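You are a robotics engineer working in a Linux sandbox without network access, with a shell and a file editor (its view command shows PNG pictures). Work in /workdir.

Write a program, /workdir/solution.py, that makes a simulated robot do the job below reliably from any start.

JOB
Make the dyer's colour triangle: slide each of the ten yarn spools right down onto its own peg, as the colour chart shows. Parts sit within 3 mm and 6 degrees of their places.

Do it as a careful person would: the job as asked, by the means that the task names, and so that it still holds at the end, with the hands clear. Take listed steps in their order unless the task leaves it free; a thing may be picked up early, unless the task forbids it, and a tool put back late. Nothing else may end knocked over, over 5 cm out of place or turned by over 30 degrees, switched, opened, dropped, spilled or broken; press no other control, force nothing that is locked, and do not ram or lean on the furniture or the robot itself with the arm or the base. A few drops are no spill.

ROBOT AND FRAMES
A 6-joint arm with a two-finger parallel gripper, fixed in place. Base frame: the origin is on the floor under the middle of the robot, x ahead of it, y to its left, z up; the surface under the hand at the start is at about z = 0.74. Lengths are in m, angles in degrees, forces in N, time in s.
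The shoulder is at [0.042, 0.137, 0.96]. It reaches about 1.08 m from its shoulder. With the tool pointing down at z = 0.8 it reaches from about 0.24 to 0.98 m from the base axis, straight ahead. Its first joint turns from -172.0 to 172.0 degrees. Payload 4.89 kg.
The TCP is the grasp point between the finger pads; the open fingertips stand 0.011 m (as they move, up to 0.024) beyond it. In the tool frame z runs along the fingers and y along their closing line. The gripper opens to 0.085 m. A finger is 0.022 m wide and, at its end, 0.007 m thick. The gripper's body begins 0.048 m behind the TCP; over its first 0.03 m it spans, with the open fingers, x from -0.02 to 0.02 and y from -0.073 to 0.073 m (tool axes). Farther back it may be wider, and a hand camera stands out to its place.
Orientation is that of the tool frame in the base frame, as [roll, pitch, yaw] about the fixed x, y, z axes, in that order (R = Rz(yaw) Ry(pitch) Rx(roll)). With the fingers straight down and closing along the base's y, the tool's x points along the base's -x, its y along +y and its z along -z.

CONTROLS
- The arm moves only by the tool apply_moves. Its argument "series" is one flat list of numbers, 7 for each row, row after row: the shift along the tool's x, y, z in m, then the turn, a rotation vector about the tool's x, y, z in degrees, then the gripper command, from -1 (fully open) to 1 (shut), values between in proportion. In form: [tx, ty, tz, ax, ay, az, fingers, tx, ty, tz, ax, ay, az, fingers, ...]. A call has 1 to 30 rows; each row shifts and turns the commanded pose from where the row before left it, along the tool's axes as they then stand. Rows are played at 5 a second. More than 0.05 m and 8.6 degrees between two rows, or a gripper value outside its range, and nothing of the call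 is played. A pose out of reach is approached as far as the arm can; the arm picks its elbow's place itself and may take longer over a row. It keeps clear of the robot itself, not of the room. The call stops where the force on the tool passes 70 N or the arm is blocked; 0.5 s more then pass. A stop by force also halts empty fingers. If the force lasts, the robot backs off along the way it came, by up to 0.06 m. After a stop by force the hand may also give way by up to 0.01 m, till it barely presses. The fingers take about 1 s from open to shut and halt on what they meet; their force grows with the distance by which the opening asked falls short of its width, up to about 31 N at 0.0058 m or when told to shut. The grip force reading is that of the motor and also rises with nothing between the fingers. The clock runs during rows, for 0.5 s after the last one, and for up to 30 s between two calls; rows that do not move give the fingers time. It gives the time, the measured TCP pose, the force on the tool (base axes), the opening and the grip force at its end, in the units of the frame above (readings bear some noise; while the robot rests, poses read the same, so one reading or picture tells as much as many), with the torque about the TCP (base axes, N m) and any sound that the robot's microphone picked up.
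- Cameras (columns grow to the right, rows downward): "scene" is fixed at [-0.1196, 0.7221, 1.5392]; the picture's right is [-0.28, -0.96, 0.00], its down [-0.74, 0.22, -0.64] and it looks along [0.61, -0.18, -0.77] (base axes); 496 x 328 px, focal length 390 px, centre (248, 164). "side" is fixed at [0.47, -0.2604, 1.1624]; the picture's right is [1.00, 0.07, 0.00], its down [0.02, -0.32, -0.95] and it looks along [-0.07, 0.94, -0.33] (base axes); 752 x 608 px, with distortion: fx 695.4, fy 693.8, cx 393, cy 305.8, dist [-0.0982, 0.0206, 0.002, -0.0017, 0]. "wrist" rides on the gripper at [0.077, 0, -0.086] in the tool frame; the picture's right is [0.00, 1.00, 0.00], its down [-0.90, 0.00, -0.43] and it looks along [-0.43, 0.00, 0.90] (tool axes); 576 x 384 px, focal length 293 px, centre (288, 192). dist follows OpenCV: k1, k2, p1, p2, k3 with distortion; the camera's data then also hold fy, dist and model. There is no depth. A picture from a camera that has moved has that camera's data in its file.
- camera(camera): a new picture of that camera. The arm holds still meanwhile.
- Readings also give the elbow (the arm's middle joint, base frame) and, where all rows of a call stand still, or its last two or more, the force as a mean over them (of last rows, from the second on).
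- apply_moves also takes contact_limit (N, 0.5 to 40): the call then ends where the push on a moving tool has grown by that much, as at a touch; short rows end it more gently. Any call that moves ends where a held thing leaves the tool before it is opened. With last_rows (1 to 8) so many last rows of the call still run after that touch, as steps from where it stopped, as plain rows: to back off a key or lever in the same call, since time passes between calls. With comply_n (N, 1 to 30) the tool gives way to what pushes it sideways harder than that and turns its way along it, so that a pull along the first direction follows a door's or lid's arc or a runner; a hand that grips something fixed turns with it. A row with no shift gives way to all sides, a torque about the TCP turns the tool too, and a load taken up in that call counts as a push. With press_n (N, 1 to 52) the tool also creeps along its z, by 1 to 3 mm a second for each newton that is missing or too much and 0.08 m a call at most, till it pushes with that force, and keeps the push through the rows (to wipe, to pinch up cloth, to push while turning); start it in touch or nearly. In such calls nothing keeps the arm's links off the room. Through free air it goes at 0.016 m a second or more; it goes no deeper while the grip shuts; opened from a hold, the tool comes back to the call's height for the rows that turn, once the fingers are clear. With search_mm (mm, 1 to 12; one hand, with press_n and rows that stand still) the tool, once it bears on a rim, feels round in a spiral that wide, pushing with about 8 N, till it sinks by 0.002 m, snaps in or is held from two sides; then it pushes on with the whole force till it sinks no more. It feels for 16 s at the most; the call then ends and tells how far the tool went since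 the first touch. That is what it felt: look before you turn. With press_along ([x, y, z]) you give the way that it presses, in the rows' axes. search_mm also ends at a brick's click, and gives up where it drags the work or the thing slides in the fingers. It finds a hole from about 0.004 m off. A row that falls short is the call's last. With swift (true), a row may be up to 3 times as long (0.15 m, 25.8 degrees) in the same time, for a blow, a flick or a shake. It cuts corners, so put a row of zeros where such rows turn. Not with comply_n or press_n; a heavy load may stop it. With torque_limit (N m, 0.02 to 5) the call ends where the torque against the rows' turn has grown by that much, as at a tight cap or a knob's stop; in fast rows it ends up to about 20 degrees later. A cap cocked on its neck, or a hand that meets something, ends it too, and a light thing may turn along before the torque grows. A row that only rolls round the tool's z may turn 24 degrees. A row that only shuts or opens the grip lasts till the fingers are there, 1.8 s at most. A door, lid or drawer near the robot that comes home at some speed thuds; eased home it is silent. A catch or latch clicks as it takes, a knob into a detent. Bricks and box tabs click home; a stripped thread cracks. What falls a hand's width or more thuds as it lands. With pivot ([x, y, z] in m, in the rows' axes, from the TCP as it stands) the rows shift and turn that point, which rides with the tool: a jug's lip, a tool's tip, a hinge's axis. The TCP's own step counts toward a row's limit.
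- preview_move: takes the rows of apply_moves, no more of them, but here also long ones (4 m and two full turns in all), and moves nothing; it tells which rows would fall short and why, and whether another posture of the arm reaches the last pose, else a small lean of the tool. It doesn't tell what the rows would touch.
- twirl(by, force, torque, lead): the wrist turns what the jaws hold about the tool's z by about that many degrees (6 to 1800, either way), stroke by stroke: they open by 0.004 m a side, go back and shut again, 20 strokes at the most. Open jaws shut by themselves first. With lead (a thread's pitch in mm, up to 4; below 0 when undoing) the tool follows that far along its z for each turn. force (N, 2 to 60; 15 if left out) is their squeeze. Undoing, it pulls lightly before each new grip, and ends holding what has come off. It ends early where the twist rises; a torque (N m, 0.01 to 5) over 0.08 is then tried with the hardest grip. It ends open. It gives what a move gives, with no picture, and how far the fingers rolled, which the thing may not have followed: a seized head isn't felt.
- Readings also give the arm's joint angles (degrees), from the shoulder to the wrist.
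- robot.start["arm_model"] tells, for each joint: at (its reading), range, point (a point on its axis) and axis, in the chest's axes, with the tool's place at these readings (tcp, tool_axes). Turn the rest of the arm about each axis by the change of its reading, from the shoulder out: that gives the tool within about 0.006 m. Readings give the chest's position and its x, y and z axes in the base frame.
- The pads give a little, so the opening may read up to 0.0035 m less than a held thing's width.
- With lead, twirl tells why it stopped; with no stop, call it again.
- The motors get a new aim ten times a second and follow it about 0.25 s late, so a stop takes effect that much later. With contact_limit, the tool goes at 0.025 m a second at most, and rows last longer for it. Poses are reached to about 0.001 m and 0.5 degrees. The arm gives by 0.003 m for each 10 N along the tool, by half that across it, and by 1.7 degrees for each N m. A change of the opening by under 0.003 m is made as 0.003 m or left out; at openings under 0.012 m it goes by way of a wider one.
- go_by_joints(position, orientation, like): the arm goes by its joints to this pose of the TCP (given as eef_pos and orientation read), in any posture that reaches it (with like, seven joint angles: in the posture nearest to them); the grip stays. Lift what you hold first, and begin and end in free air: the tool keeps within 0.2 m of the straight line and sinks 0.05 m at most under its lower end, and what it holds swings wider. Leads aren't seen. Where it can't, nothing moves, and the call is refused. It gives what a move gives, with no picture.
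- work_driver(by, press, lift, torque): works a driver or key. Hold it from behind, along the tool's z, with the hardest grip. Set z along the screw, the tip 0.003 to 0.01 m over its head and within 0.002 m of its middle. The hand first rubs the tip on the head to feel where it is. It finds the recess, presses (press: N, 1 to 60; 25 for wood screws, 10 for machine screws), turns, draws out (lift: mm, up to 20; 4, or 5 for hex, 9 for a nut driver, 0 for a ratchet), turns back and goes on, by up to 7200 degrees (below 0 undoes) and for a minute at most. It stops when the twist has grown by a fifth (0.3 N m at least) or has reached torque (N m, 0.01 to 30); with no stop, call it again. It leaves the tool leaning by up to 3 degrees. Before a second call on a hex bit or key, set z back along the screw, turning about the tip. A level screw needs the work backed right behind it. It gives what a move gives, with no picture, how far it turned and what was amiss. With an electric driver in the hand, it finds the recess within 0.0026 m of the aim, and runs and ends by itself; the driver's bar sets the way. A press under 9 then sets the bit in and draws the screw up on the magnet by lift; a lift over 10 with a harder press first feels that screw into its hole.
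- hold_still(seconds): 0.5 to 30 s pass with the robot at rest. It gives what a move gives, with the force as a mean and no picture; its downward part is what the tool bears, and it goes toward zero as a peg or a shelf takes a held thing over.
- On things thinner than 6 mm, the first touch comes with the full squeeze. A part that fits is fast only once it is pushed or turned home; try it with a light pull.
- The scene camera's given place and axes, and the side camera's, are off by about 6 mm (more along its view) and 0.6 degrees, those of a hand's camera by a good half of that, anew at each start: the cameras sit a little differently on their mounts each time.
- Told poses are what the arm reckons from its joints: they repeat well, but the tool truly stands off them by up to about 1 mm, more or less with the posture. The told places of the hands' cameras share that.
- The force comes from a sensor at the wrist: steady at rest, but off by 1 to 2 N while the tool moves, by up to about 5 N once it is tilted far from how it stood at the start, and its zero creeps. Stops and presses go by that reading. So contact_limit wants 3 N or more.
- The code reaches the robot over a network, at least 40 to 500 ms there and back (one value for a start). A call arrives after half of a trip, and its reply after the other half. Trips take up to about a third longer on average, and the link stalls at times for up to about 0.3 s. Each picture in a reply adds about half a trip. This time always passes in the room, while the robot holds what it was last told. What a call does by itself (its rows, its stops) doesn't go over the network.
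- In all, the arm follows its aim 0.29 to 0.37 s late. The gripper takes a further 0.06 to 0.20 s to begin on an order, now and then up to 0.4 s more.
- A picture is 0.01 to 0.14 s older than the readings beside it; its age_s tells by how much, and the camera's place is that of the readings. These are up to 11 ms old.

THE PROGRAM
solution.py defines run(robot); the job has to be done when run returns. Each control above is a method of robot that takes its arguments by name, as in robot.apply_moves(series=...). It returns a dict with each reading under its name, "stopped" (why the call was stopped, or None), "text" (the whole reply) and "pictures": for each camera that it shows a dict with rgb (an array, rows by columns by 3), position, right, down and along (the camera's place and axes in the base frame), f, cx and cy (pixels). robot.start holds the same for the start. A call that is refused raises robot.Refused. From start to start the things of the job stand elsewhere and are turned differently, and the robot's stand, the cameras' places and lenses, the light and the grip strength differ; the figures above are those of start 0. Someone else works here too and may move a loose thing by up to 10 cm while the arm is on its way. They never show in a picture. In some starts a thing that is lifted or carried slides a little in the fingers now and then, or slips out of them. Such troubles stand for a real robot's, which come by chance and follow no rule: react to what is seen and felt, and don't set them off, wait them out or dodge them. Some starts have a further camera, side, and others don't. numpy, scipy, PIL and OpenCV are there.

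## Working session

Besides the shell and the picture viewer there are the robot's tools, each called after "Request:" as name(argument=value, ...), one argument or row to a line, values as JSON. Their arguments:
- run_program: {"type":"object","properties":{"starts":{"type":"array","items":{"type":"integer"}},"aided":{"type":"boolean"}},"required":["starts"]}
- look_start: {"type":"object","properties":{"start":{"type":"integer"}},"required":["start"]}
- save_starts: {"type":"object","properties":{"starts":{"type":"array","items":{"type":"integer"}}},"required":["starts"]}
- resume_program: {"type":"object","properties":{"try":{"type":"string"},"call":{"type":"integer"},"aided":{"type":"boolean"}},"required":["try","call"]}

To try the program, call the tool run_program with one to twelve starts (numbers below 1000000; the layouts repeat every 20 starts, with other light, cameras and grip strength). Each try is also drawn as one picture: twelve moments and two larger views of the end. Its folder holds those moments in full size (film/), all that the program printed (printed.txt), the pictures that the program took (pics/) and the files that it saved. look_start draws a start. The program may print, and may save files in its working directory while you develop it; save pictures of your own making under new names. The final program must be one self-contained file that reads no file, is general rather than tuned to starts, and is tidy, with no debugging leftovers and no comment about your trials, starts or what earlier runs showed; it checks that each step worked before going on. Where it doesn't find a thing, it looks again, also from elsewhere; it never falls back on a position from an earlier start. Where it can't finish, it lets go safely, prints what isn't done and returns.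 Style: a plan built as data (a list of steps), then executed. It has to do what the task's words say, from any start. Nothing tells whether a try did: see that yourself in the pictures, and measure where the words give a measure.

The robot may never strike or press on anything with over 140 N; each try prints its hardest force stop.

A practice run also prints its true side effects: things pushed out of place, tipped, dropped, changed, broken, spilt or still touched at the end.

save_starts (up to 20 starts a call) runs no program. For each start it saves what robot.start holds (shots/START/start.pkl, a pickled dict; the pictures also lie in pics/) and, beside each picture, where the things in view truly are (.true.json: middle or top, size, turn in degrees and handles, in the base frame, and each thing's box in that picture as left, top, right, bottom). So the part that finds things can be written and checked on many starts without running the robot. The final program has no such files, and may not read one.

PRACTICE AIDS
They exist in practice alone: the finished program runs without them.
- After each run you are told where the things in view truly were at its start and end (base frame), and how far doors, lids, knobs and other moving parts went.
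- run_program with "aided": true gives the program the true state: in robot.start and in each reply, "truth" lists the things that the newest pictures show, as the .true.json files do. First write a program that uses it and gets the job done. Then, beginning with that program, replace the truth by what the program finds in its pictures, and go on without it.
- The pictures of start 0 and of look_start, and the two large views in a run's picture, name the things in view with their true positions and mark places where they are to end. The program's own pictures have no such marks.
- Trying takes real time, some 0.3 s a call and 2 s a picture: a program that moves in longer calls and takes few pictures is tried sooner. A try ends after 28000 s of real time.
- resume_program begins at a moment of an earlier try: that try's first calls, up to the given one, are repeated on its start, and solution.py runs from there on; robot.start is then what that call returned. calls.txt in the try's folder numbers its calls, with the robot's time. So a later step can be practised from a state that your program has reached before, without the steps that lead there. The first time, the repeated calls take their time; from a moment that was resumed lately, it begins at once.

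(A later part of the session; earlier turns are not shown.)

View /workdir/tmp/m_scene0.png

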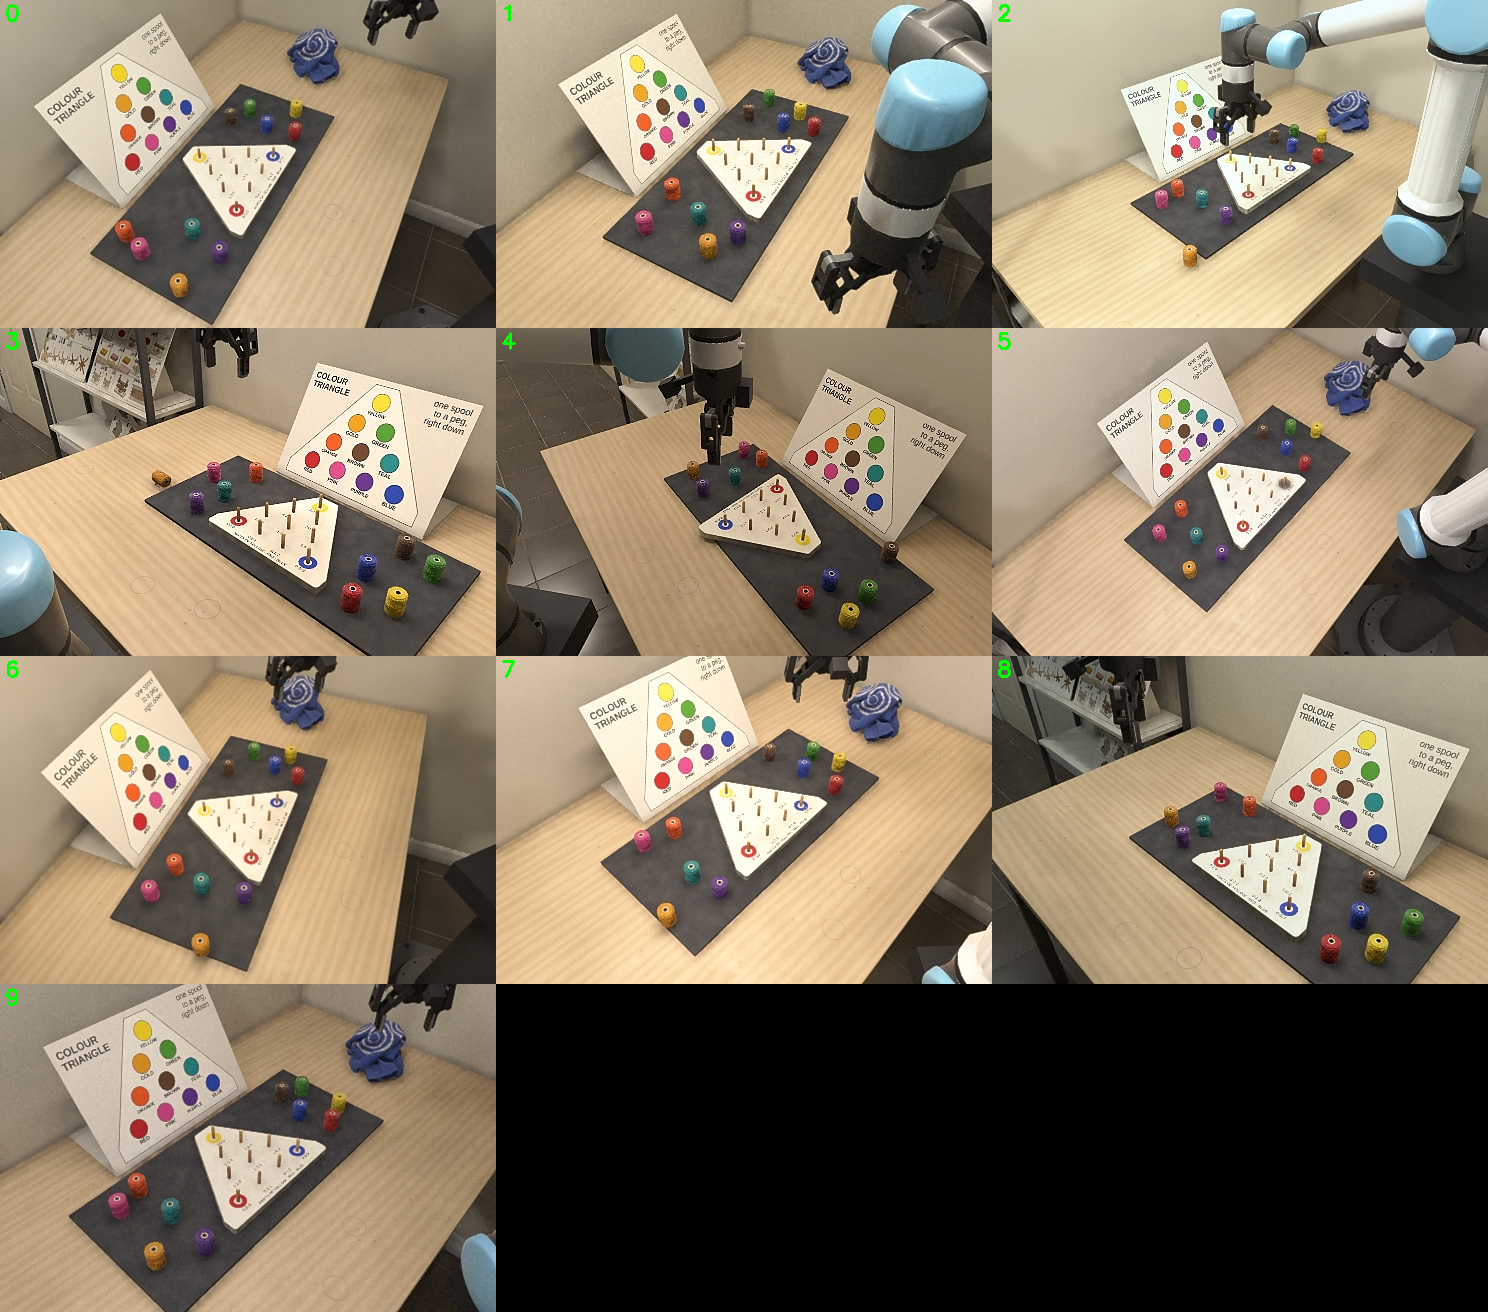

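View /workdir/tmp/m_scene1.png

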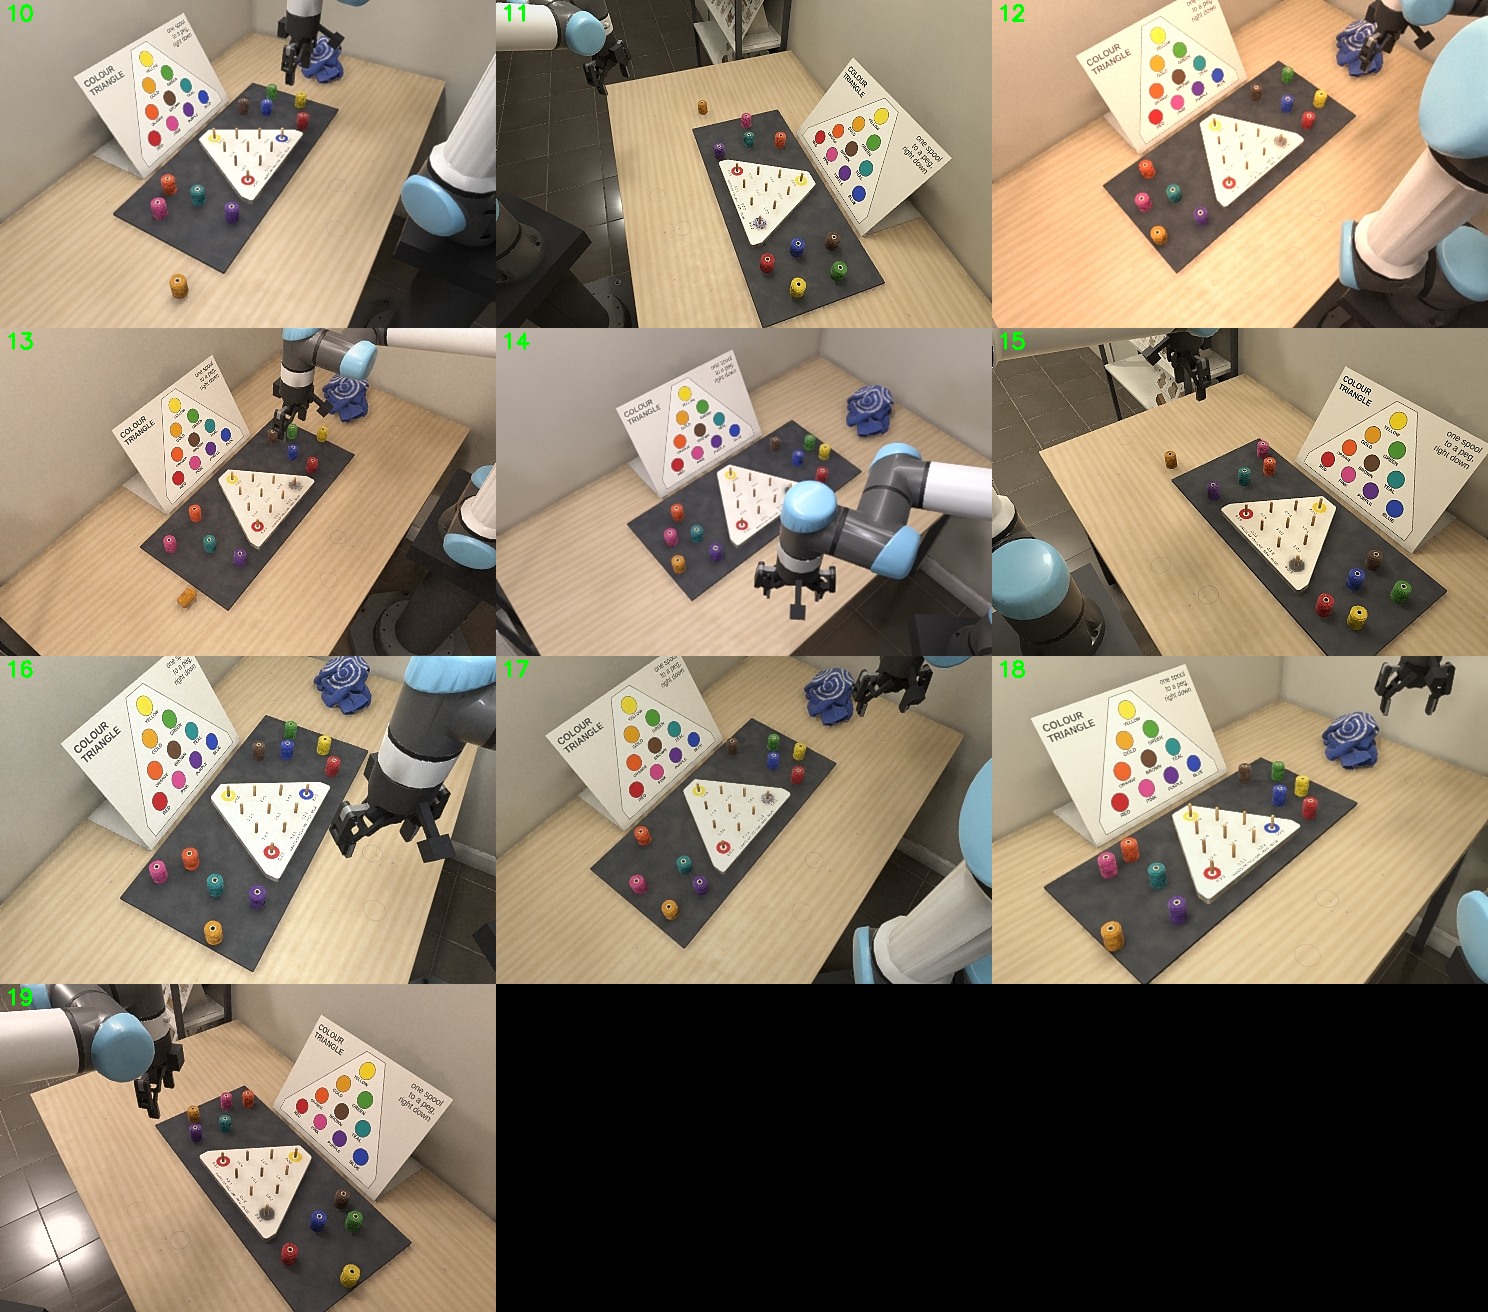

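View /workdir/tmp/m_side0.png

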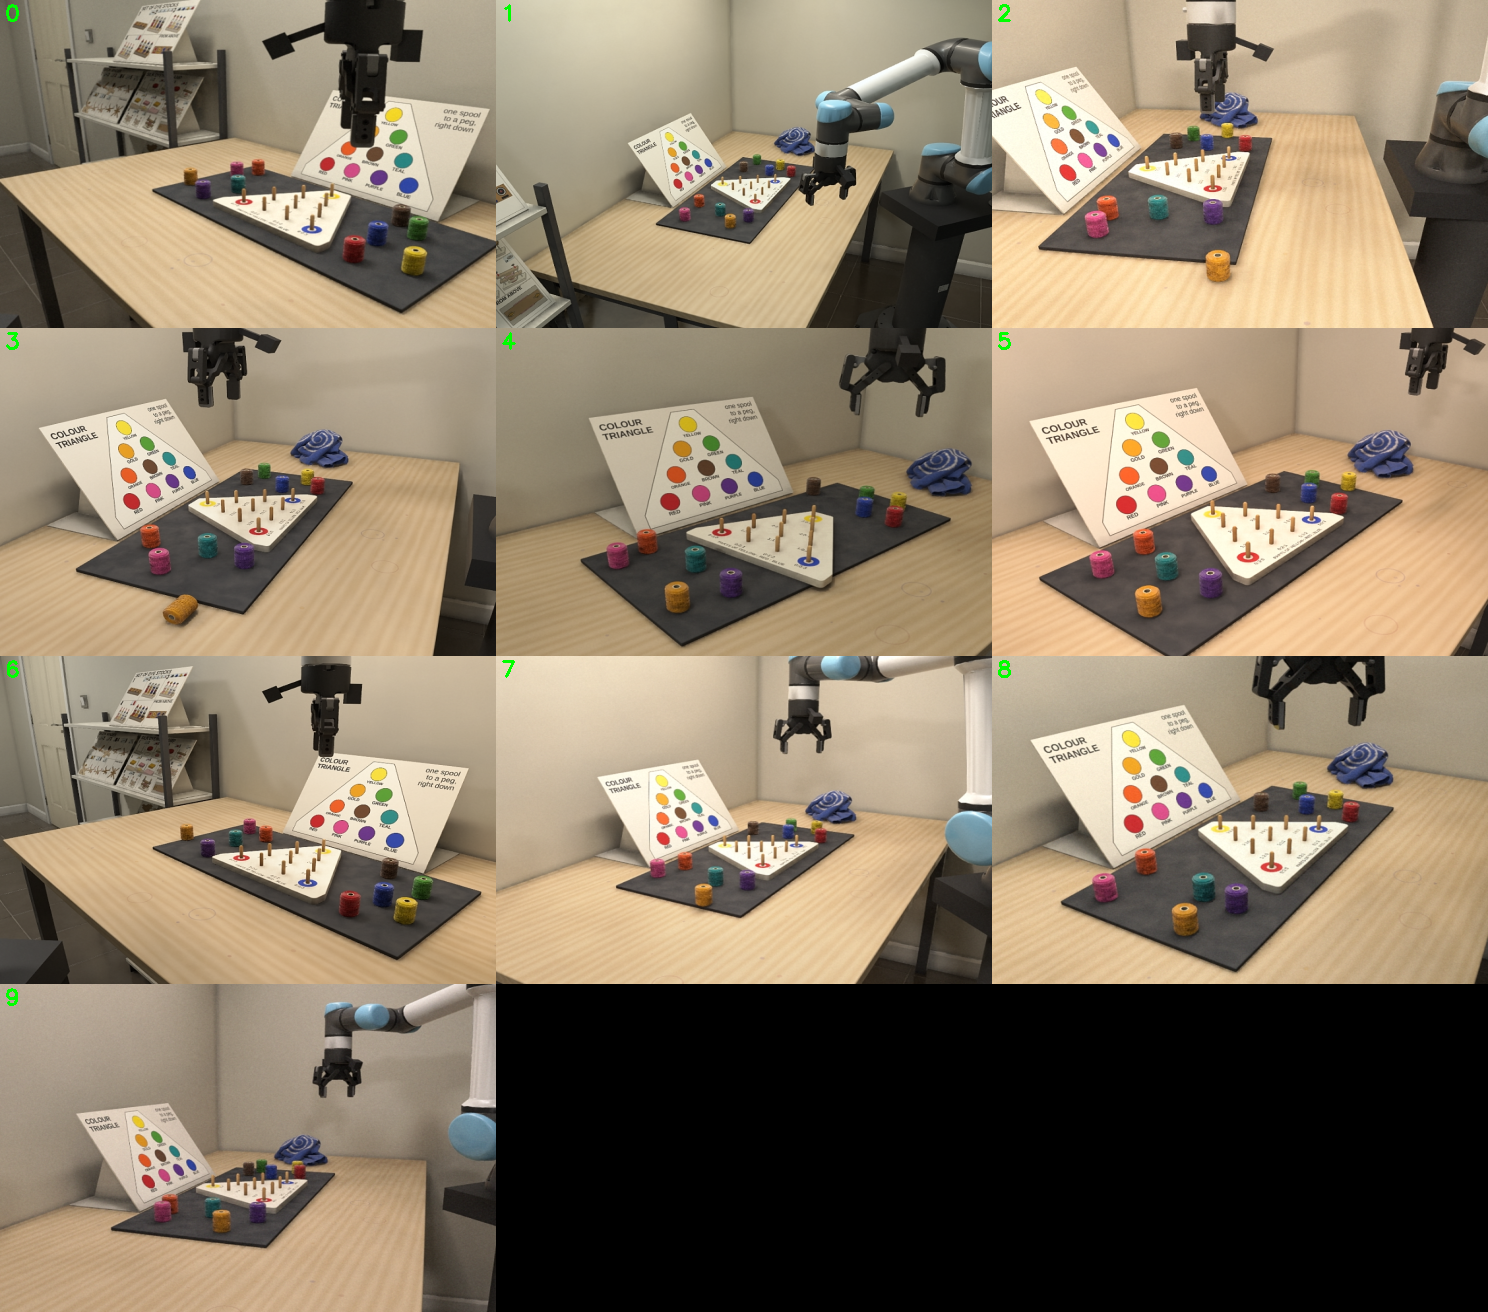

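View /workdir/tmp/m_wrist0.png

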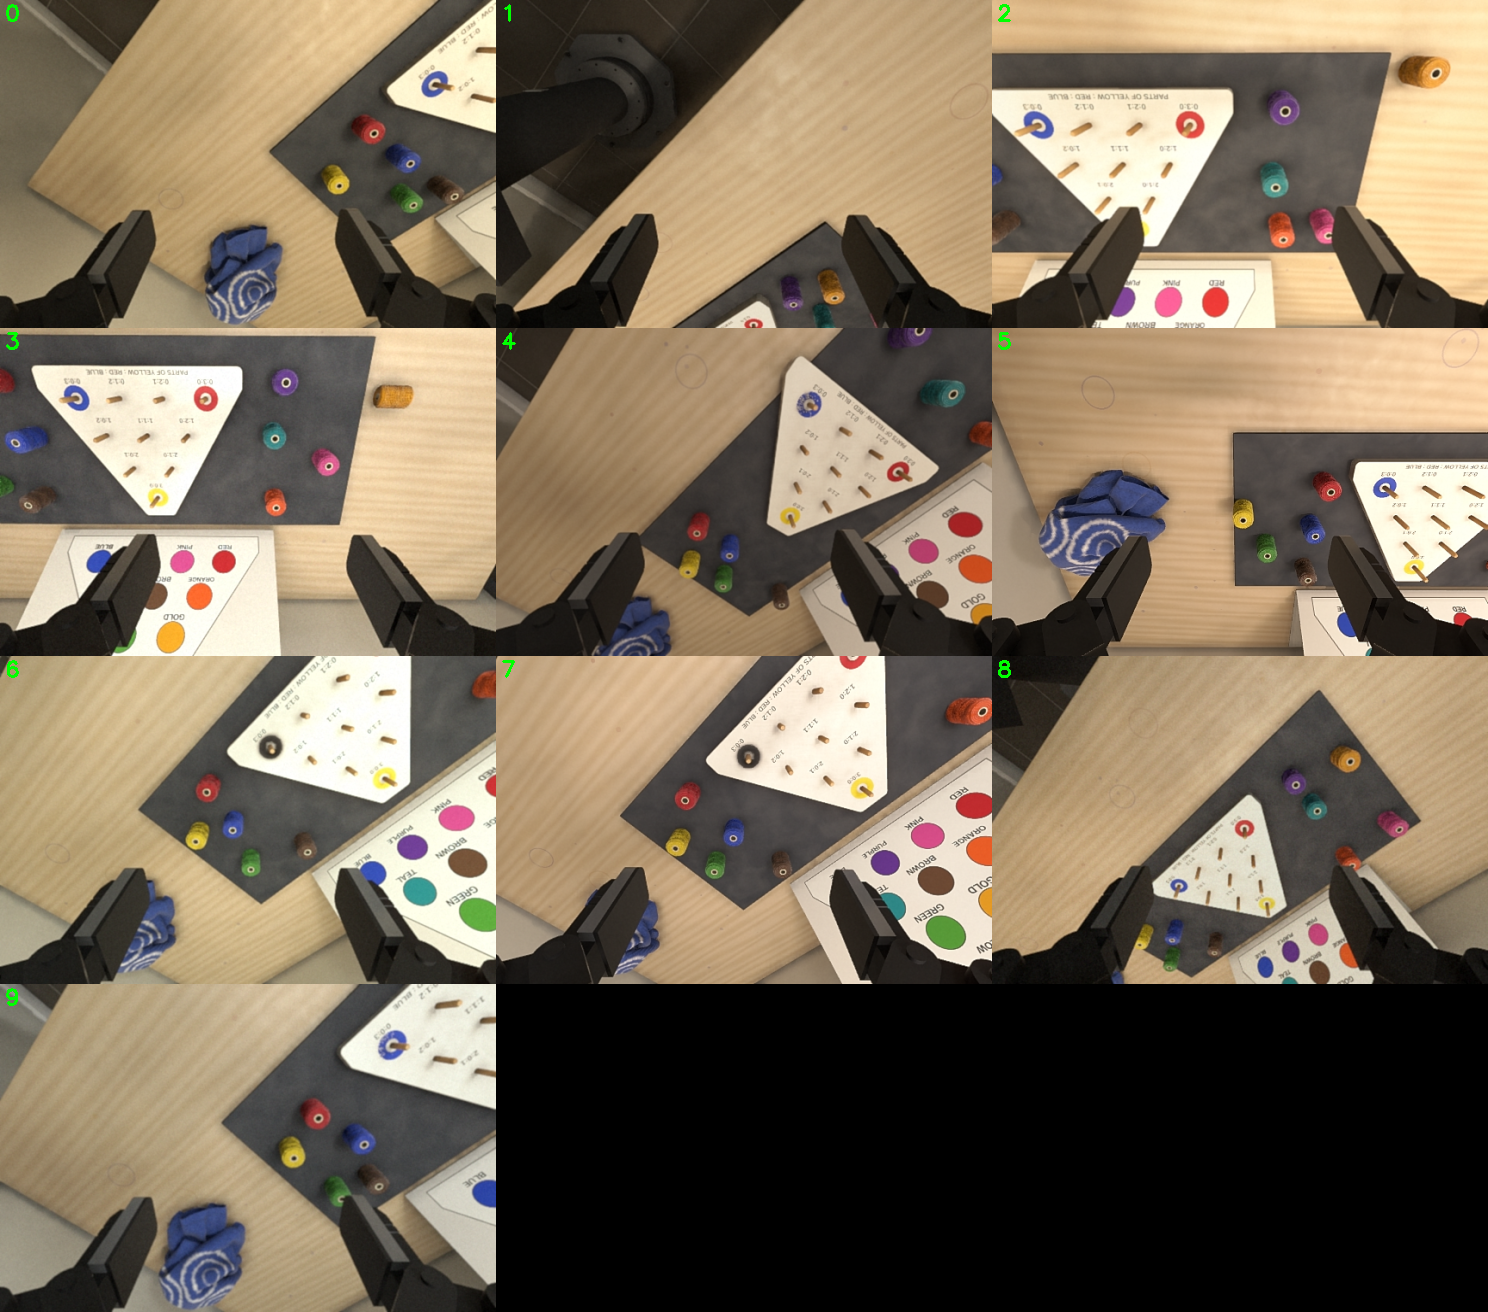

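```bash
cd /workdir; cat > tmp/tr.py <<'E'
import json, glob, numpy as np
def truth(i):
    d={}
    for f in glob.glob(f'shots/{i}/pics/*.true.json'):
        for t in json.load(open(f))['things']: d[t['name']]=t
    return d
if __name__=='__main__':
  for i in range(20):
    d=truth(i); b=d['triangle peg board']
    c=np.array(b['centre']); a=np.radians(b['yaw']); R=np.array([[np.cos(a),np.sin(a)],[-np.sin(a),np.cos(a)]])
    print(i,'board',b['centre'],b['size'],b['yaw'],b['foot_top_z'],len(d))
    sp=[t for n,t in d.items() if 'spool' in n]
    P=np.array([t['centre'][:2] for t in sp]); D=np.linalg.norm(P[:,None]-P[None],axis=2)+np.eye(len(P))
    print('    ',' '.join(f"{t['name'].split()[0][:3]}{np.round(R@(np.array(t['centre'][:2])-c[:2])*1000).astype(int)}" for t in sorted(sp,key=lambda t:t['name'])), 'mind %.3f'%D.min(), 'r %.2f %.2f'%(np.linalg.norm(P-[0.06,0],axis=1).min(),np.linalg.norm(P-[0.06,0],axis=1).max()))
    for t in sp:
        if t['tilt']!=0 or abs(t['foot_top_z'][0]-b['foot_top_z'][0])>0.0015: print('       ',t)
    for n in d:
        if 'spool' not in n and 'board' not in n: print('   other',d[n])
E
python3 tmp/tr.py
python3 - <<'E'
import cv2,numpy as np
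ims=[]
for i,c,box in [(3,'wrist',(0,20,500,240)),(7,'wrist',(130,0,576,260)),(2,'side',(130,180,480,540))]:
    im=cv2.imread(f'/workdir/shots/{i}/pics/000_{c}.png')[box[1]:box[3],box[0]:box[2]]
    s=1400/im.shape[1]
    cv2.imwrite(f'/workdir/tmp/z{i}.png',cv2.resize(im,None,fx=s,fy=s,interpolation=cv2.INTER_CUBIC))
E
```

```text
0 board [0.501, 0.593, 0.776] [0.3, 0.247, 0.054] -45.0 [0.749, 0.803] 11
     blu[190 -13] bro[170  91] gol[-312  -70] gre[226  59] ora[-268  108] pin[-285   52] pur[-210 -104] red[202 -95] tea[-190  -21] yel[291 -59] mind 0.059 r 0.64 0.92
1 board [0.43, 0.522, 0.776] [0.3, 0.247, 0.054] -45.0 [0.749, 0.803] 11
     blu[189 -22] bro[187  85] gol[-269  -68] gre[283  68] ora[-170   92] pin[-281   84] pur[-210 -103] red[ 210 -103] tea[-205   -3] yel[262 -40] mind 0.068 r 0.54 0.81
2 board [0.623, 0.007, 0.776] [0.3, 0.247, 0.054] -90.0 [0.749, 0.803] 13
     blu[205  -3] bro[209  80] gol[-372 -143] gre[285  52] ora[-221   84] pin[-285   76] pur[-210 -104] red[ 210 -103] tea[-205   -4] yel[331 -35] mind 0.064 r 0.50 0.70
        {'name': 'gold yarn spool', 'centre': [0.48, 0.379, 0.763], 'size': [0.034, 0.032, 0.046], 'yaw': -25.0, 'tilt': 0, 'foot_top_z': [0.74, 0.786], 'box': [191, 245, 205, 267]}
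   other {'name': 'standing colour chart', 'centre': [0.896, 0.01, 0.873], 'size': [0.42, 0.193, 0.265], 'yaw': -90.0, 'tilt': 0, 'foot_top_z': [0.74, 1.005], 'box': [129, 56, 261, 183]}
3 board [0.624, 0.015, 0.776] [0.3, 0.247, 0.054] -90.0 [0.749, 0.803] 13
     blu[188 -19] bro[209  88] gol[-379  -83] gre[279  68] ora[-207   91] pin[-285   16] pur[-210 -104] red[ 210 -104] tea[-199  -27] yel[270 -58] mind 0.073 r 0.50 0.69
        {'name': 'gold yarn spool', 'centre': [0.541, 0.394, 0.756], 'size': [0.034, 0.032, 0.046], 'yaw': 179.0, 'tilt': 90, 'foot_top_z': [0.733, 0.779], 'box': [152, 142, 171, 160]}
   other {'name': 'standing colour chart', 'centre': [0.89, 0.015, 0.873], 'size': [0.42, 0.193, 0.265], 'yaw': -90.0, 'tilt': 0, 'foot_top_z': [0.74, 1.005], 'box': [276, 35, 484, 213]}
4 board [0.489, 0.443, 0.776] [0.3, 0.247, 0.054] -124.0 [0.749, 0.803] 12
     blu[ 55 202] bro[-103  253] gol[  16 -301] gre[ 24 276] ora[-165 -201] pin[-159 -270] pur[  48 -221] red[128 191] tea[ -50 -196] yel[ 99 279] mind 0.070 r 0.56 0.80
5 board [0.623, 0.215, 0.776] [0.3, 0.247, 0.054] -90.0 [0.749, 0.803] 12
     blu[205  -3] bro[206  94] gol[-290  -58] gre[282  38] ora[-170   92] pin[-266   82] pur[-199  -92] red[192 -84] tea[-205   -3] yel[324 -34] mind 0.082 r 0.48 0.80
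   other {'name': 'blue tie-dyed t-shirt', 'centre': [0.622, -0.354, 0.772], 'corners': [[0.523, -0.32, 0.742], [0.693, -0.453, 0.744], [0.723, -0.405, 0.744], [0.575, -0.237, 0.748]], 'top_z': 0.851, 'own_corners': [[0.701, -0.349, 0.741], [0.629, -0.358, 0.741], [0.573, -0.256, 0.741], [0.677, -0.431, 0.741]], 'lies_open': 0.2, 'neck': [0.538, -0.332, 0.745], 'box': [332, 33, 379, 88]}
6 board [0.501, 0.522, 0.776] [0.3, 0.247, 0.054] -45.0 [0.749, 0.803] 12
     blu[230 -29] bro[170  92] gol[-333  -63] gre[265  49] ora[-180   77] pin[-262   95] pur[-192  -99] red[ 209 -103] tea[-205   -3] yel[290 -58] mind 0.067 r 0.60 0.84
7 board [0.536, 0.416, 0.776] [0.3, 0.247, 0.054] -45.0 [0.749, 0.803] 13
     blu[205  -3] bro[192 107] gol[-327  -70] gre[279  22] ora[-170   92] pin[-244  115] pur[-209 -103] red[ 211 -103] tea[-223  -31] yel[290 -58] mind 0.073 r 0.55 0.77
   other {'name': 'standing colour chart', 'centre': [0.738, 0.599, 0.873], 'size': [0.42, 0.193, 0.265], 'yaw': -46.0, 'tilt': 0, 'foot_top_z': [0.74, 1.005], 'box': [83, 0, 263, 167]}
8 board [0.466, 0.487, 0.776] [0.3, 0.247, 0.054] -45.0 [0.749, 0.803] 12
     blu[205  -4] bro[170  91] gol[-302  -59] gre[285  52] ora[-192  108] pin[-294  102] pur[-219  -89] red[ 210 -104] tea[-215  -28] yel[268 -46] mind 0.061 r 0.55 0.81
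9 board [0.466, 0.487, 0.776] [0.3, 0.247, 0.054] -45.0 [0.749, 0.803] 13
     blu[205  -4] bro[230  73] gol[-291  -59] gre[285  52] ora[-208   95] pin[-265   81] pur[-210 -104] red[226 -82] tea[-205   -4] yel[290 -59] mind 0.059 r 0.57 0.78
   other {'name': 'blue tie-dyed t-shirt', 'centre': [0.867, 0.083, 0.772], 'corners': [[0.773, 0.037, 0.742], [0.987, 0.063, 0.744], [0.974, 0.118, 0.744], [0.75, 0.133, 0.748]], 'top_z': 0.851, 'own_corners': [[0.92, 0.142, 0.741], [0.875, 0.085, 0.741], [0.763, 0.118, 0.741], [0.96, 0.068, 0.741]], 'lies_open': 0.2, 'neck': [0.792, 0.04, 0.745], 'box': [345, 36, 406, 99]}
10 board [0.623, 0.015, 0.776] [0.3, 0.247, 0.054] -90.0 [0.749, 0.803] 13
     blu[201  26] bro[170  92] gol[-418 -107] gre[285  52] ora[-213   81] pin[-285   52] pur[-210 -103] red[ 193 -100] tea[-205   -3] yel[292 -48] mind 0.073 r 0.50 0.68
        {'name': 'gold yarn spool', 'centre': [0.516, 0.433, 0.763], 'size': [0.034, 0.032, 0.046], 'yaw': 51.0, 'tilt': 0, 'foot_top_z': [0.74, 0.786], 'box': [169, 274, 189, 299]}
   other {'name': 'standing colour chart', 'centre': [0.89, 0.015, 0.873], 'size': [0.42, 0.193, 0.265], 'yaw': -90.0, 'tilt': 0, 'foot_top_z': [0.74, 1.005], 'box': [73, 13, 229, 180]}
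11 board [0.536, 0.487, 0.776] [0.3, 0.247, 0.054] -45.0 [0.749, 0.803] 11
     blu[196 -16] bro[209  76] gol[-419 -103] gre[285  52] ora[-170   92] pin[-293   19] pur[-187 -109] red[ 211 -103] tea[-204   -4] yel[291 -59] mind 0.080 r 0.60 0.79
        {'name': 'gold yarn spool', 'centre': [0.167, 0.711, 0.763], 'size': [0.034, 0.032, 0.046], 'yaw': -98.0, 'tilt': 0, 'foot_top_z': [0.74, 0.786], 'box': [202, 100, 212, 115]}
12 board [0.624, 0.015, 0.776] [0.3, 0.247, 0.054] -90.0 [0.749, 0.803] 13
     blu[205  -4] bro[170  91] gol[-315  -73] gre[292  75] ora[-228   98] pin[-291   25] pur[-210 -104] red[203 -88] tea[-220   -9] yel[290 -59] mind 0.079 r 0.51 0.71
   other {'name': 'blue tie-dyed t-shirt', 'centre': [0.622, -0.554, 0.772], 'corners': [[0.523, -0.52, 0.742], [0.693, -0.654, 0.744], [0.723, -0.605, 0.744], [0.574, -0.437, 0.748]], 'top_z': 0.851, 'own_corners': [[0.701, -0.549, 0.741], [0.629, -0.559, 0.741], [0.572, -0.456, 0.741], [0.677, -0.631, 0.741]], 'lies_open': 0.2, 'neck': [0.538, -0.532, 0.745], 'box': [344, 20, 392, 78]}
13 board [0.624, 0.215, 0.776] [0.3, 0.247, 0.054] -90.0 [0.749, 0.803] 13
     blu[205  -4] bro[226  91] gol[-379  -59] gre[285  51] ora[-170   91] pin[-291   78] pur[-210 -104] red[194 -84] tea[-225  -10] yel[334 -38] mind 0.071 r 0.48 0.82
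        {'name': 'gold yarn spool', 'centre': [0.565, 0.594, 0.756], 'size': [0.034, 0.032, 0.046], 'yaw': 178.0, 'tilt': 90, 'foot_top_z': [0.735, 0.777], 'box': [177, 259, 197, 280]}
   other {'name': 'standing colour chart', 'centre': [0.89, 0.215, 0.873], 'size': [0.42, 0.193, 0.265], 'yaw': -90.0, 'tilt': 0, 'foot_top_z': [0.74, 1.005], 'box': [112, 27, 251, 187]}
14 board [0.536, 0.558, 0.776] [0.3, 0.247, 0.054] -45.0 [0.749, 0.803] 11
     blu[206  -4] bro[195  91] gol[-308  -68] gre[285  21] ora[-211   73] pin[-274   17] pur[-209 -103] red[ 211 -103] tea[-212  -23] yel[291 -41] mind 0.062 r 0.65 0.85
15 board [0.624, -0.035, 0.776] [0.3, 0.247, 0.054] -90.0 [0.749, 0.803] 12
     blu[205  -4] bro[195  69] gol[-397 -130] gre[285  51] ora[-196   78] pin[-266  110] pur[-210 -104] red[ 210 -104] tea[-205   -4] yel[270 -70] mind 0.069 r 0.49 0.71
        {'name': 'gold yarn spool', 'centre': [0.494, 0.362, 0.763], 'size': [0.034, 0.032, 0.046], 'yaw': 157.0, 'tilt': 0, 'foot_top_z': [0.74, 0.786], 'box': [172, 123, 185, 141]}
16 board [0.572, 0.451, 0.776] [0.3, 0.247, 0.054] -45.0 [0.749, 0.803] 11
     blu[210  28] bro[170  92] gol[-319  -64] gre[285  52] ora[-199   66] pin[-260  108] pur[-211 -103] red[ 209 -103] tea[-228  -15] yel[272 -53] mind 0.073 r 0.60 0.82
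17 board [0.572, 0.381, 0.776] [0.3, 0.247, 0.054] -45.0 [0.749, 0.803] 11
     blu[214 -17] bro[184 113] gol[-297  -88] gre[271  23] ora[-198  103] pin[-298   15] pur[-210 -104] red[ 210 -104] tea[-194  -38] yel[290 -59] mind 0.068 r 0.54 0.79
18 board [0.501, 0.522, 0.776] [0.3, 0.247, 0.054] -45.0 [0.749, 0.803] 12
     blu[200 -19] bro[216 110] gol[-325  -64] gre[285  52] ora[-170   91] pin[-228   88] pur[-211 -103] red[ 209 -103] tea[-180   -8] yel[272 -35] mind 0.058 r 0.60 0.82
   other {'name': 'blue tie-dyed t-shirt', 'centre': [0.902, 0.118, 0.772], 'corners': [[0.808, 0.073, 0.742], [1.023, 0.098, 0.744], [1.01, 0.154, 0.744], [0.786, 0.168, 0.748]], 'top_z': 0.851, 'own_corners': [[0.955, 0.178, 0.741], [0.91, 0.121, 0.741], [0.798, 0.153, 0.741], [0.995, 0.103, 0.741]], 'lies_open': 0.2, 'neck': [0.827, 0.075, 0.745], 'box': [330, 56, 387, 114]}
19 board [0.536, 0.558, 0.776] [0.3, 0.247, 0.054] -45.0 [0.749, 0.803] 12
     blu[185   2] bro[170  91] gol[-289  -59] gre[232  71] ora[-255  111] pin[-284   51] pur[-221  -90] red[ 211 -103] tea[-204   -4] yel[321 -30] mind 0.065 r 0.65 0.90
```

View /workdir/tmp/z3.png

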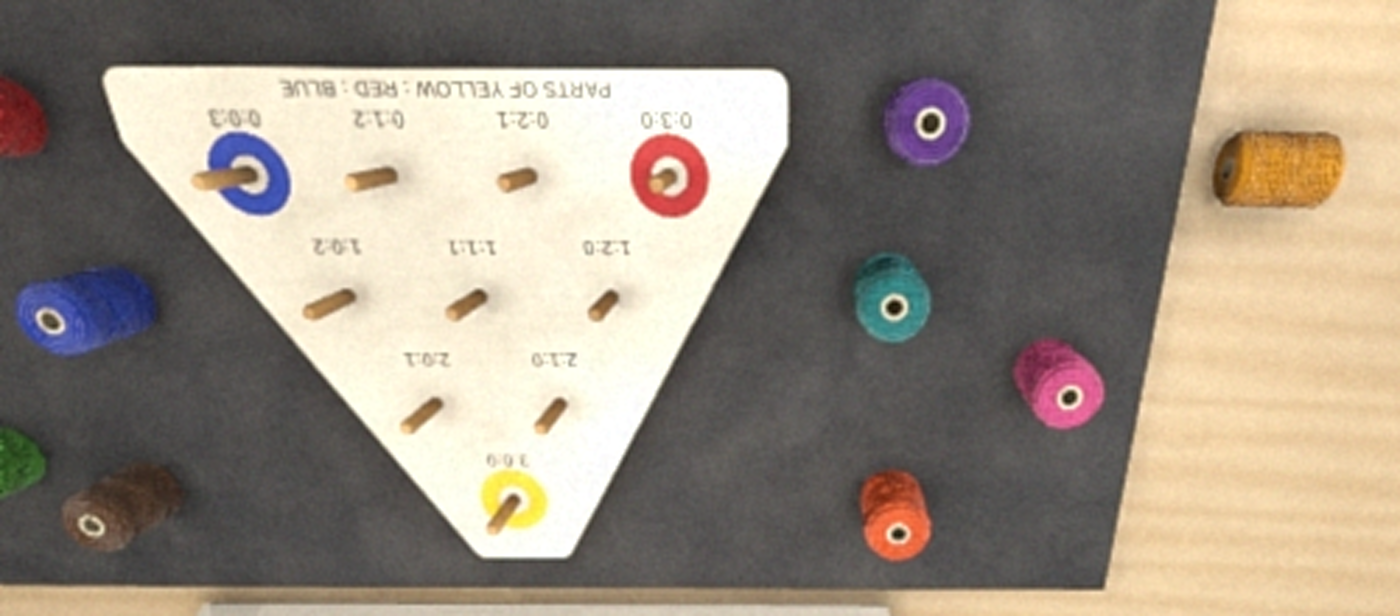

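View /workdir/tmp/z7.png

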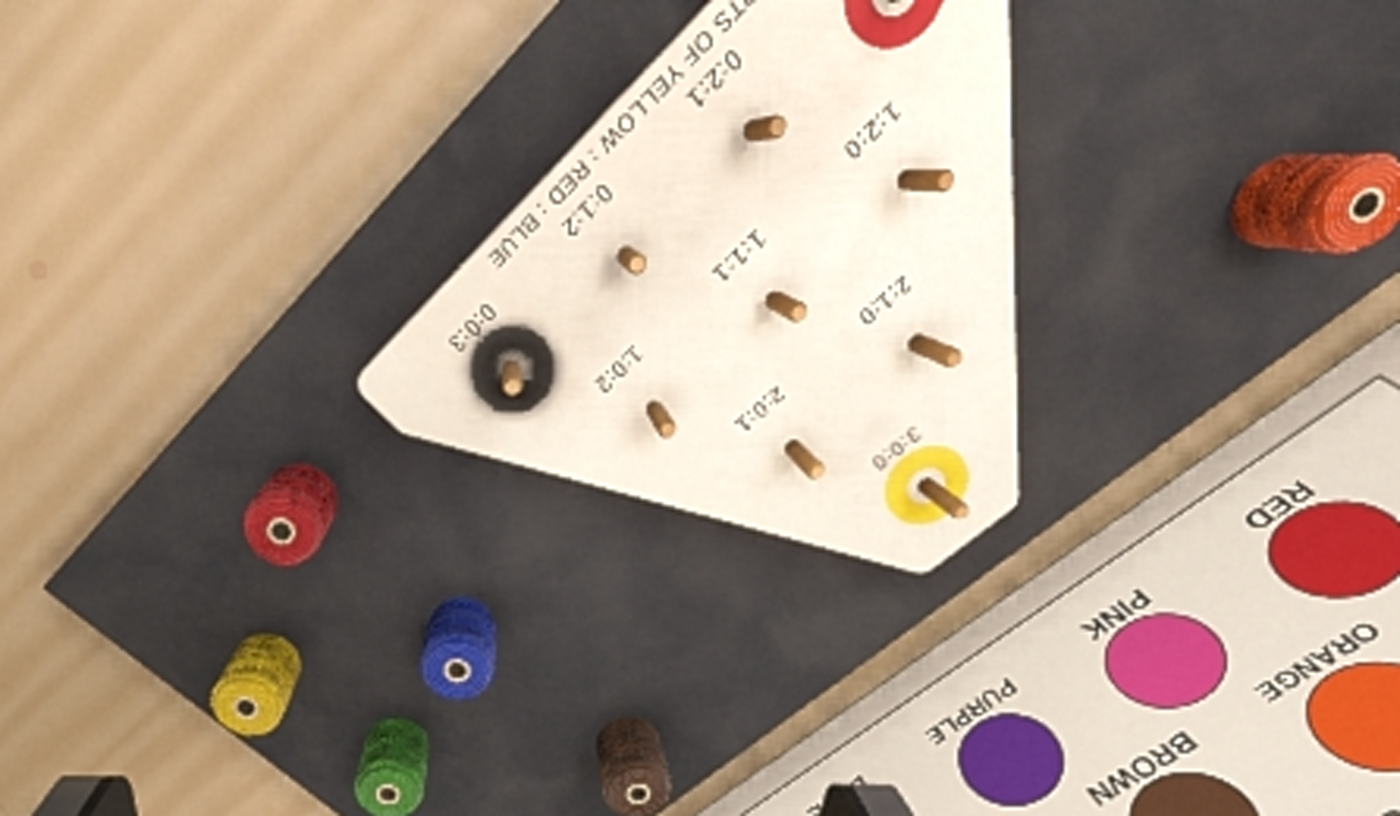

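Request:
look_start(
  start=4,
)

```text
clock: 0.0
eef_pos: [0.3935, 0.3065, 1.0751]
orientation: [-180.0, 0.0, -180.0]
force: [0.0, 0.0, 0.0]
wrist_torque: [0.0, 0.0, 0.0]
grip_width: 0.0851
grip_force: 0.0
joint angles: [25.4, -7.3, 0.0, 106.7, 99.4, 90.0, 25.4]
elbow: [0.008, -0.0169, 1.382]
chest position: [0.0001, 0.0002, 0.9599]
chest axes: [[1.0, 0.0, 0.0], [0.0, 1.0, 0.0], [0.0, 0.0, 1.0]]
pictures: runs/002_start4/pics/000_scene.png, runs/002_start4/pics/000_wrist.png, runs/002_start4/pics/000_side.png
```

View /workdir/runs/002_start4/pics/000_side.png

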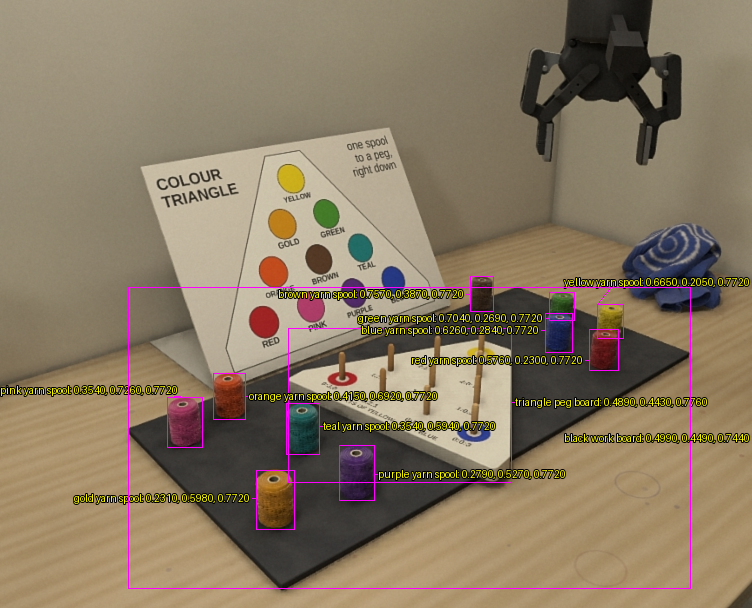

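View /workdir/shots/8/pics/000_side.png

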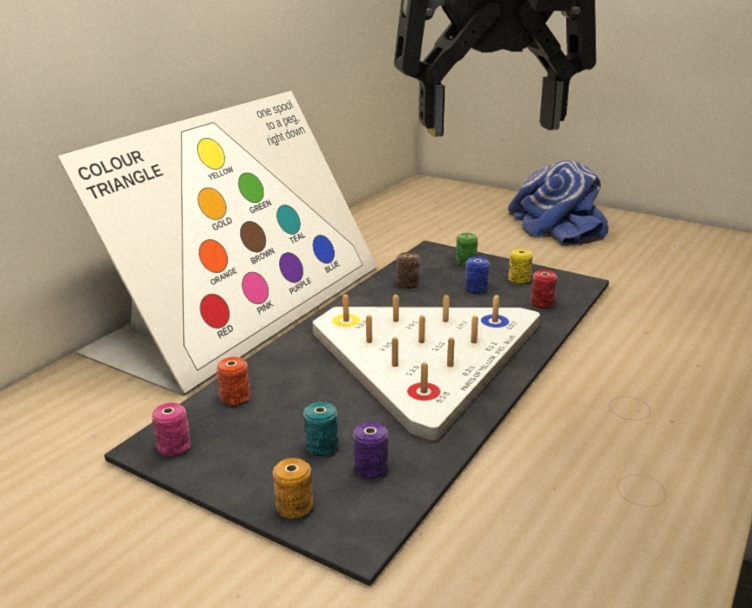

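```bash
cd /workdir; cat > solution.py <<'E'
import numpy as np, pickle, time
from scipy.spatial.transform import Rotation as Rot
R0=np.diag([-1.,1,-1])
def down(h,tilt=0): return Rot.from_euler('z',h,degrees=True).as_matrix()@R0@Rot.from_euler('y',tilt,degrees=True).as_matrix()
def run(robot):
    st={'r':robot.start}; log=[]
    def pose():
        r=st['r']; return np.array(r['eef_pos']),Rot.from_euler('xyz',r['orientation'],degrees=True).as_matrix()
    def move(p,R,g,step=0.04,**kw):
        p0,Ra=pose(); rv=Rot.from_matrix(Ra.T@R).as_rotvec()
        n=int(max(1,np.ceil(np.linalg.norm(p-p0)/step),np.ceil(np.degrees(np.linalg.norm(rv))/8)))
        rows=[]
        for i in range(n):
            Ri=Ra@Rot.from_rotvec(rv*i/n).as_matrix()
            rows.append([*(Ri.T@(p-p0)/n),*np.degrees(rv/n),g])
        for k in range(0,n,30):
            t=time.time()
            st['r']=r=robot.apply_moves(series=[float(x) for row in rows[k:k+30] for x in row],**kw)
            print('move',n,'err',np.round((pose()[0]-p)*1000,2),np.round(np.degrees(Rot.from_matrix(R.T@pose()[1]).as_rotvec()),2),r['stopped'],r['clock'],list(r['pictures']),r['joint angles'],round(time.time()-t,2))
    def shot(c='wrist'):
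        t=time.time()
        r=robot.camera(camera=c); st['r']=r if 'eef_pos' in r else st['r']
        print('shot',list(r.keys()),round(time.time()-t,2), r.get('eef_pos'), r.get('orientation'))
        log.append({k:(v if k!='pictures' else {a:dict(b) for a,b in v.items()}) for k,v in r.items()})
    T={t['name']:t for t in robot.start['truth']} if isinstance(robot.start['truth'],list) else robot.start['truth']
    print(T)
    b=np.array(T['triangle peg board']['centre']); 
    h0=np.degrees(np.arctan2(b[1],b[0]))
    def lookat(pt,h,dist,tilt=0):
        R=down(h,tilt); cam=np.array([0.077,0,-0.086]); al=np.array([-0.43,0,0.9]);dn=np.array([-0.9,0,-0.43]); d=al-0.2*dn; d/=np.linalg.norm(d)
        move(pt-R@(cam+d*dist),R,-1); shot()
    lookat(b,h0,0.5,15)
    print(st['r']['text'])
    lookat(b,h0,0.3)
    lookat(b,h0+90,0.3)
    lookat(b,h0,0.22)
    shot('side')
    lookat(b,h0-90,0.3)
    lookat(b,h0-160,0.33)
    lookat(b,h0-60,0.2)
    s=np.array(T['purple yarn spool']['centre'])
    lookat(s,h0,0.22)
    move(s+[0,0,0.07],down(h0),-0.4); shot()
    move(s+[0,0,0.012],down(h0),-0.4,step=0.02); shot(); shot('side')
    move(s+[0,0,0.012],down(h0),1); print(st['r']['text']); shot()
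    move(s+[0,0,0.08],down(h0),1,step=0.02);print(st['r']['text']); shot(); shot('side')
    move(b+[0,0,0.09],down(h0),1,step=0.02); shot(); shot('side')
    move(s+[0,0,0.09],down(h0),1,step=0.02)
    move(s+[0,0,0.03],down(h0),1,step=0.02)
    move(s+[0,0,0.008],down(h0),1,step=0.003,contact_limit=4);print(st['r']['text'])
    move(*pose(),-0.4);print(st['r']['text'])
    move(s+[0,0,0.12],down(h0),-0.4)
    pickle.dump(log,open('log.pkl','wb'))
E
```

```text
(no output)
```

Request:
run_program(
  starts=[2],
  aided=true,
)

```text
start 2: the program ran to its end; ended at 48 s after 35 calls; force stops 0; side effects: none; picture: runs/003_start2/film.png
truly, at the start (base frame, m): triangle peg board middle [0.623, 0.007, 0.776], turned -90.0 degrees; yellow yarn spool middle [0.588, -0.324, 0.772], turned -41.0 degrees; gold yarn spool middle [0.48, 0.379, 0.763], turned -25.0 degrees; green yarn spool middle [0.675, -0.278, 0.772], turned 26.0 degrees; orange yarn spool middle [0.707, 0.228, 0.772], turned 155.0 degrees; brown yarn spool middle [0.703, -0.202, 0.772], turned -126.0 degrees; teal yarn spool middle [0.619, 0.212, 0.772], turned 164.0 degrees; red yarn spool middle [0.52, -0.203, 0.772], turned -85.0 degrees; pink yarn spool middle [0.699, 0.292, 0.772], turned -163.0 degrees; purple yarn spool middle [0.519, 0.217, 0.772], turned 90.0 degrees; blue yarn spool middle [0.62, -0.198, 0.772], turned -11.0 degrees; black work board middle [0.62, 0.007, 0.744], turned -90.0 degrees; standing colour chart middle [0.896, 0.01, 0.873], turned -90.0 degrees
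truly, at the end (base frame, m): triangle peg board middle [0.623, 0.007, 0.776], turned -90.0 degrees; yellow yarn spool middle [0.588, -0.324, 0.772], turned -41.0 degrees; gold yarn spool middle [0.48, 0.379, 0.763], turned -25.0 degrees; green yarn spool middle [0.675, -0.278, 0.772], turned 26.0 degrees; orange yarn spool middle [0.707, 0.228, 0.772], turned 155.0 degrees; brown yarn spool middle [0.703, -0.202, 0.772], turned -126.0 degrees; teal yarn spool middle [0.619, 0.212, 0.772], turned 164.0 degrees; red yarn spool middle [0.52, -0.203, 0.772], turned -85.0 degrees; pink yarn spool middle [0.699, 0.292, 0.772], turned -163.0 degrees; purple yarn spool middle [0.52, 0.216, 0.772], turned 90.0 degrees; blue yarn spool middle [0.62, -0.198, 0.772], turned -11.0 degrees; black work board middle [0.62, 0.007, 0.744], turned -90.0 degrees; standing colour chart middle [0.896, 0.01, 0.873], turned -90.0 degrees
: [0.5187, 0.2165, 0.8519]
orientation: [179.8, -0.1, -179.0]
force: [0.5, 0.1, -0.2]
wrist_torque: [-0.03, 0.07, -0.01]
grip_width: 0.034
grip_force: 31.9
joint angles: [9.9, 15.2, 0.0, 119.6, 134.7, 89.8, 8.9]
elbow: [0.1682, 0.026, 1.37]
joints allow a turn about the tool's z of: [160.0, -180.0]
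chest position: [0.0002, -0.0002, 0.9599]
chest axes: [[1.0, 0.0, 0.0], [0.0, 1.0, 0.0], [0.0, 0.0, 1.0]]
shot ['stopped', 'text', 'taken', 'truth', 'pictures'] 1.28 None None
shot ['stopped', 'text', 'taken', 'truth', 'pictures'] 2.5 None None
move 12 err [-0.1 -0.1  0.3] [ 0.6  -0.2   0.14] None 36.7 [] [-12.8, 20.0, 0.0, 109.9, 130.2, 90.5, -13.4] 6.0
shot ['stopped', 'text', 'taken', 'truth', 'pictures'] 1.81 None None
shot ['stopped', 'text', 'taken', 'truth', 'pictures'] 2.51 None None
move 12 err [-0.8  0.2  1.9] [-0.4   0.1   0.14] None 40.6 [] [9.9, 13.8, 0.0, 119.0, 132.8, 89.6, 9.4] 5.31
move 4 err [ 0.3 -0.3  0.2] [-0.   -0.1  -0.36] None 42.2 [] [10.0, 21.1, 0.0, 121.8, 143.0, 90.1, 9.0] 2.5
move 8 err [ 0.4 -0.3  3.9] [0.1  0.   0.14] stopped in row 8: the force on the tool changed by as much as was asked; the commanded pose now lies on the row's line, as far along as the tool got 44.7 [] [10.0, 23.4, 0.0, 122.3, 145.8, 90.1, 9.5] 5.65
clock: 44.7
eef_pos: [0.5194, 0.2167, 0.7839]
orientation: [-179.9, 0.0, -179.5]
force: [0.6, 0.1, 1.0]
wrist_torque: [-0.02, 0.14, 0.02]
grip_width: 0.034
grip_force: 31.9
joint angles: [10.0, 23.4, 0.0, 122.3, 145.8, 90.1, 9.5]
elbow: [0.225, 0.0361, 1.35]
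joints allow a turn about the tool's z of: [160.0, -180.0]
chest position: [0.0002, -0.0002, 0.9599]
chest axes: [[1.0, 0.0, 0.0], [0.0, 1.0, 0.0], [0.0, 0.0, 1.0]]
stopped in row 8: the force on the tool changed by as much as was asked; the commanded pose now lies on the row's line, as far along as the tool got
move 1 err [0. 0. 0.] [-0.1  0.   0. ] None 46.3 [] [10.0, 23.4, 0.0, 122.3, 145.8, 90.1, 9.5] 3.03
clock: 46.3
eef_pos: [0.5194, 0.2167, 0.7839]
orientation: [-180.0, 0.0, -179.5]
force: [1.3, 0.2, 0.0]
mean force: [0.99, 0.19, 0.18]
wrist_torque: [-0.03, 0.18, 0.02]
grip_width: 0.0601
grip_force: 0.1
joint angles: [10.0, 23.4, 0.0, 122.3, 145.8, 90.1, 9.5]
elbow: [0.225, 0.0361, 1.35]
joints allow a turn about the tool's z of: [160.0, -180.0]
chest position: [0.0002, -0.0002, 0.9599]
chest axes: [[1.0, 0.0, 0.0], [0.0, 1.0, 0.0], [0.0, 0.0, 1.0]]
move 3 err [ 0.  -0.2  0.1] [ 0.   -0.1   0.14] None 47.7 [] [10.0, 11.1, 0.0, 117.2, 128.5, 90.0, 9.5] 1.4
```

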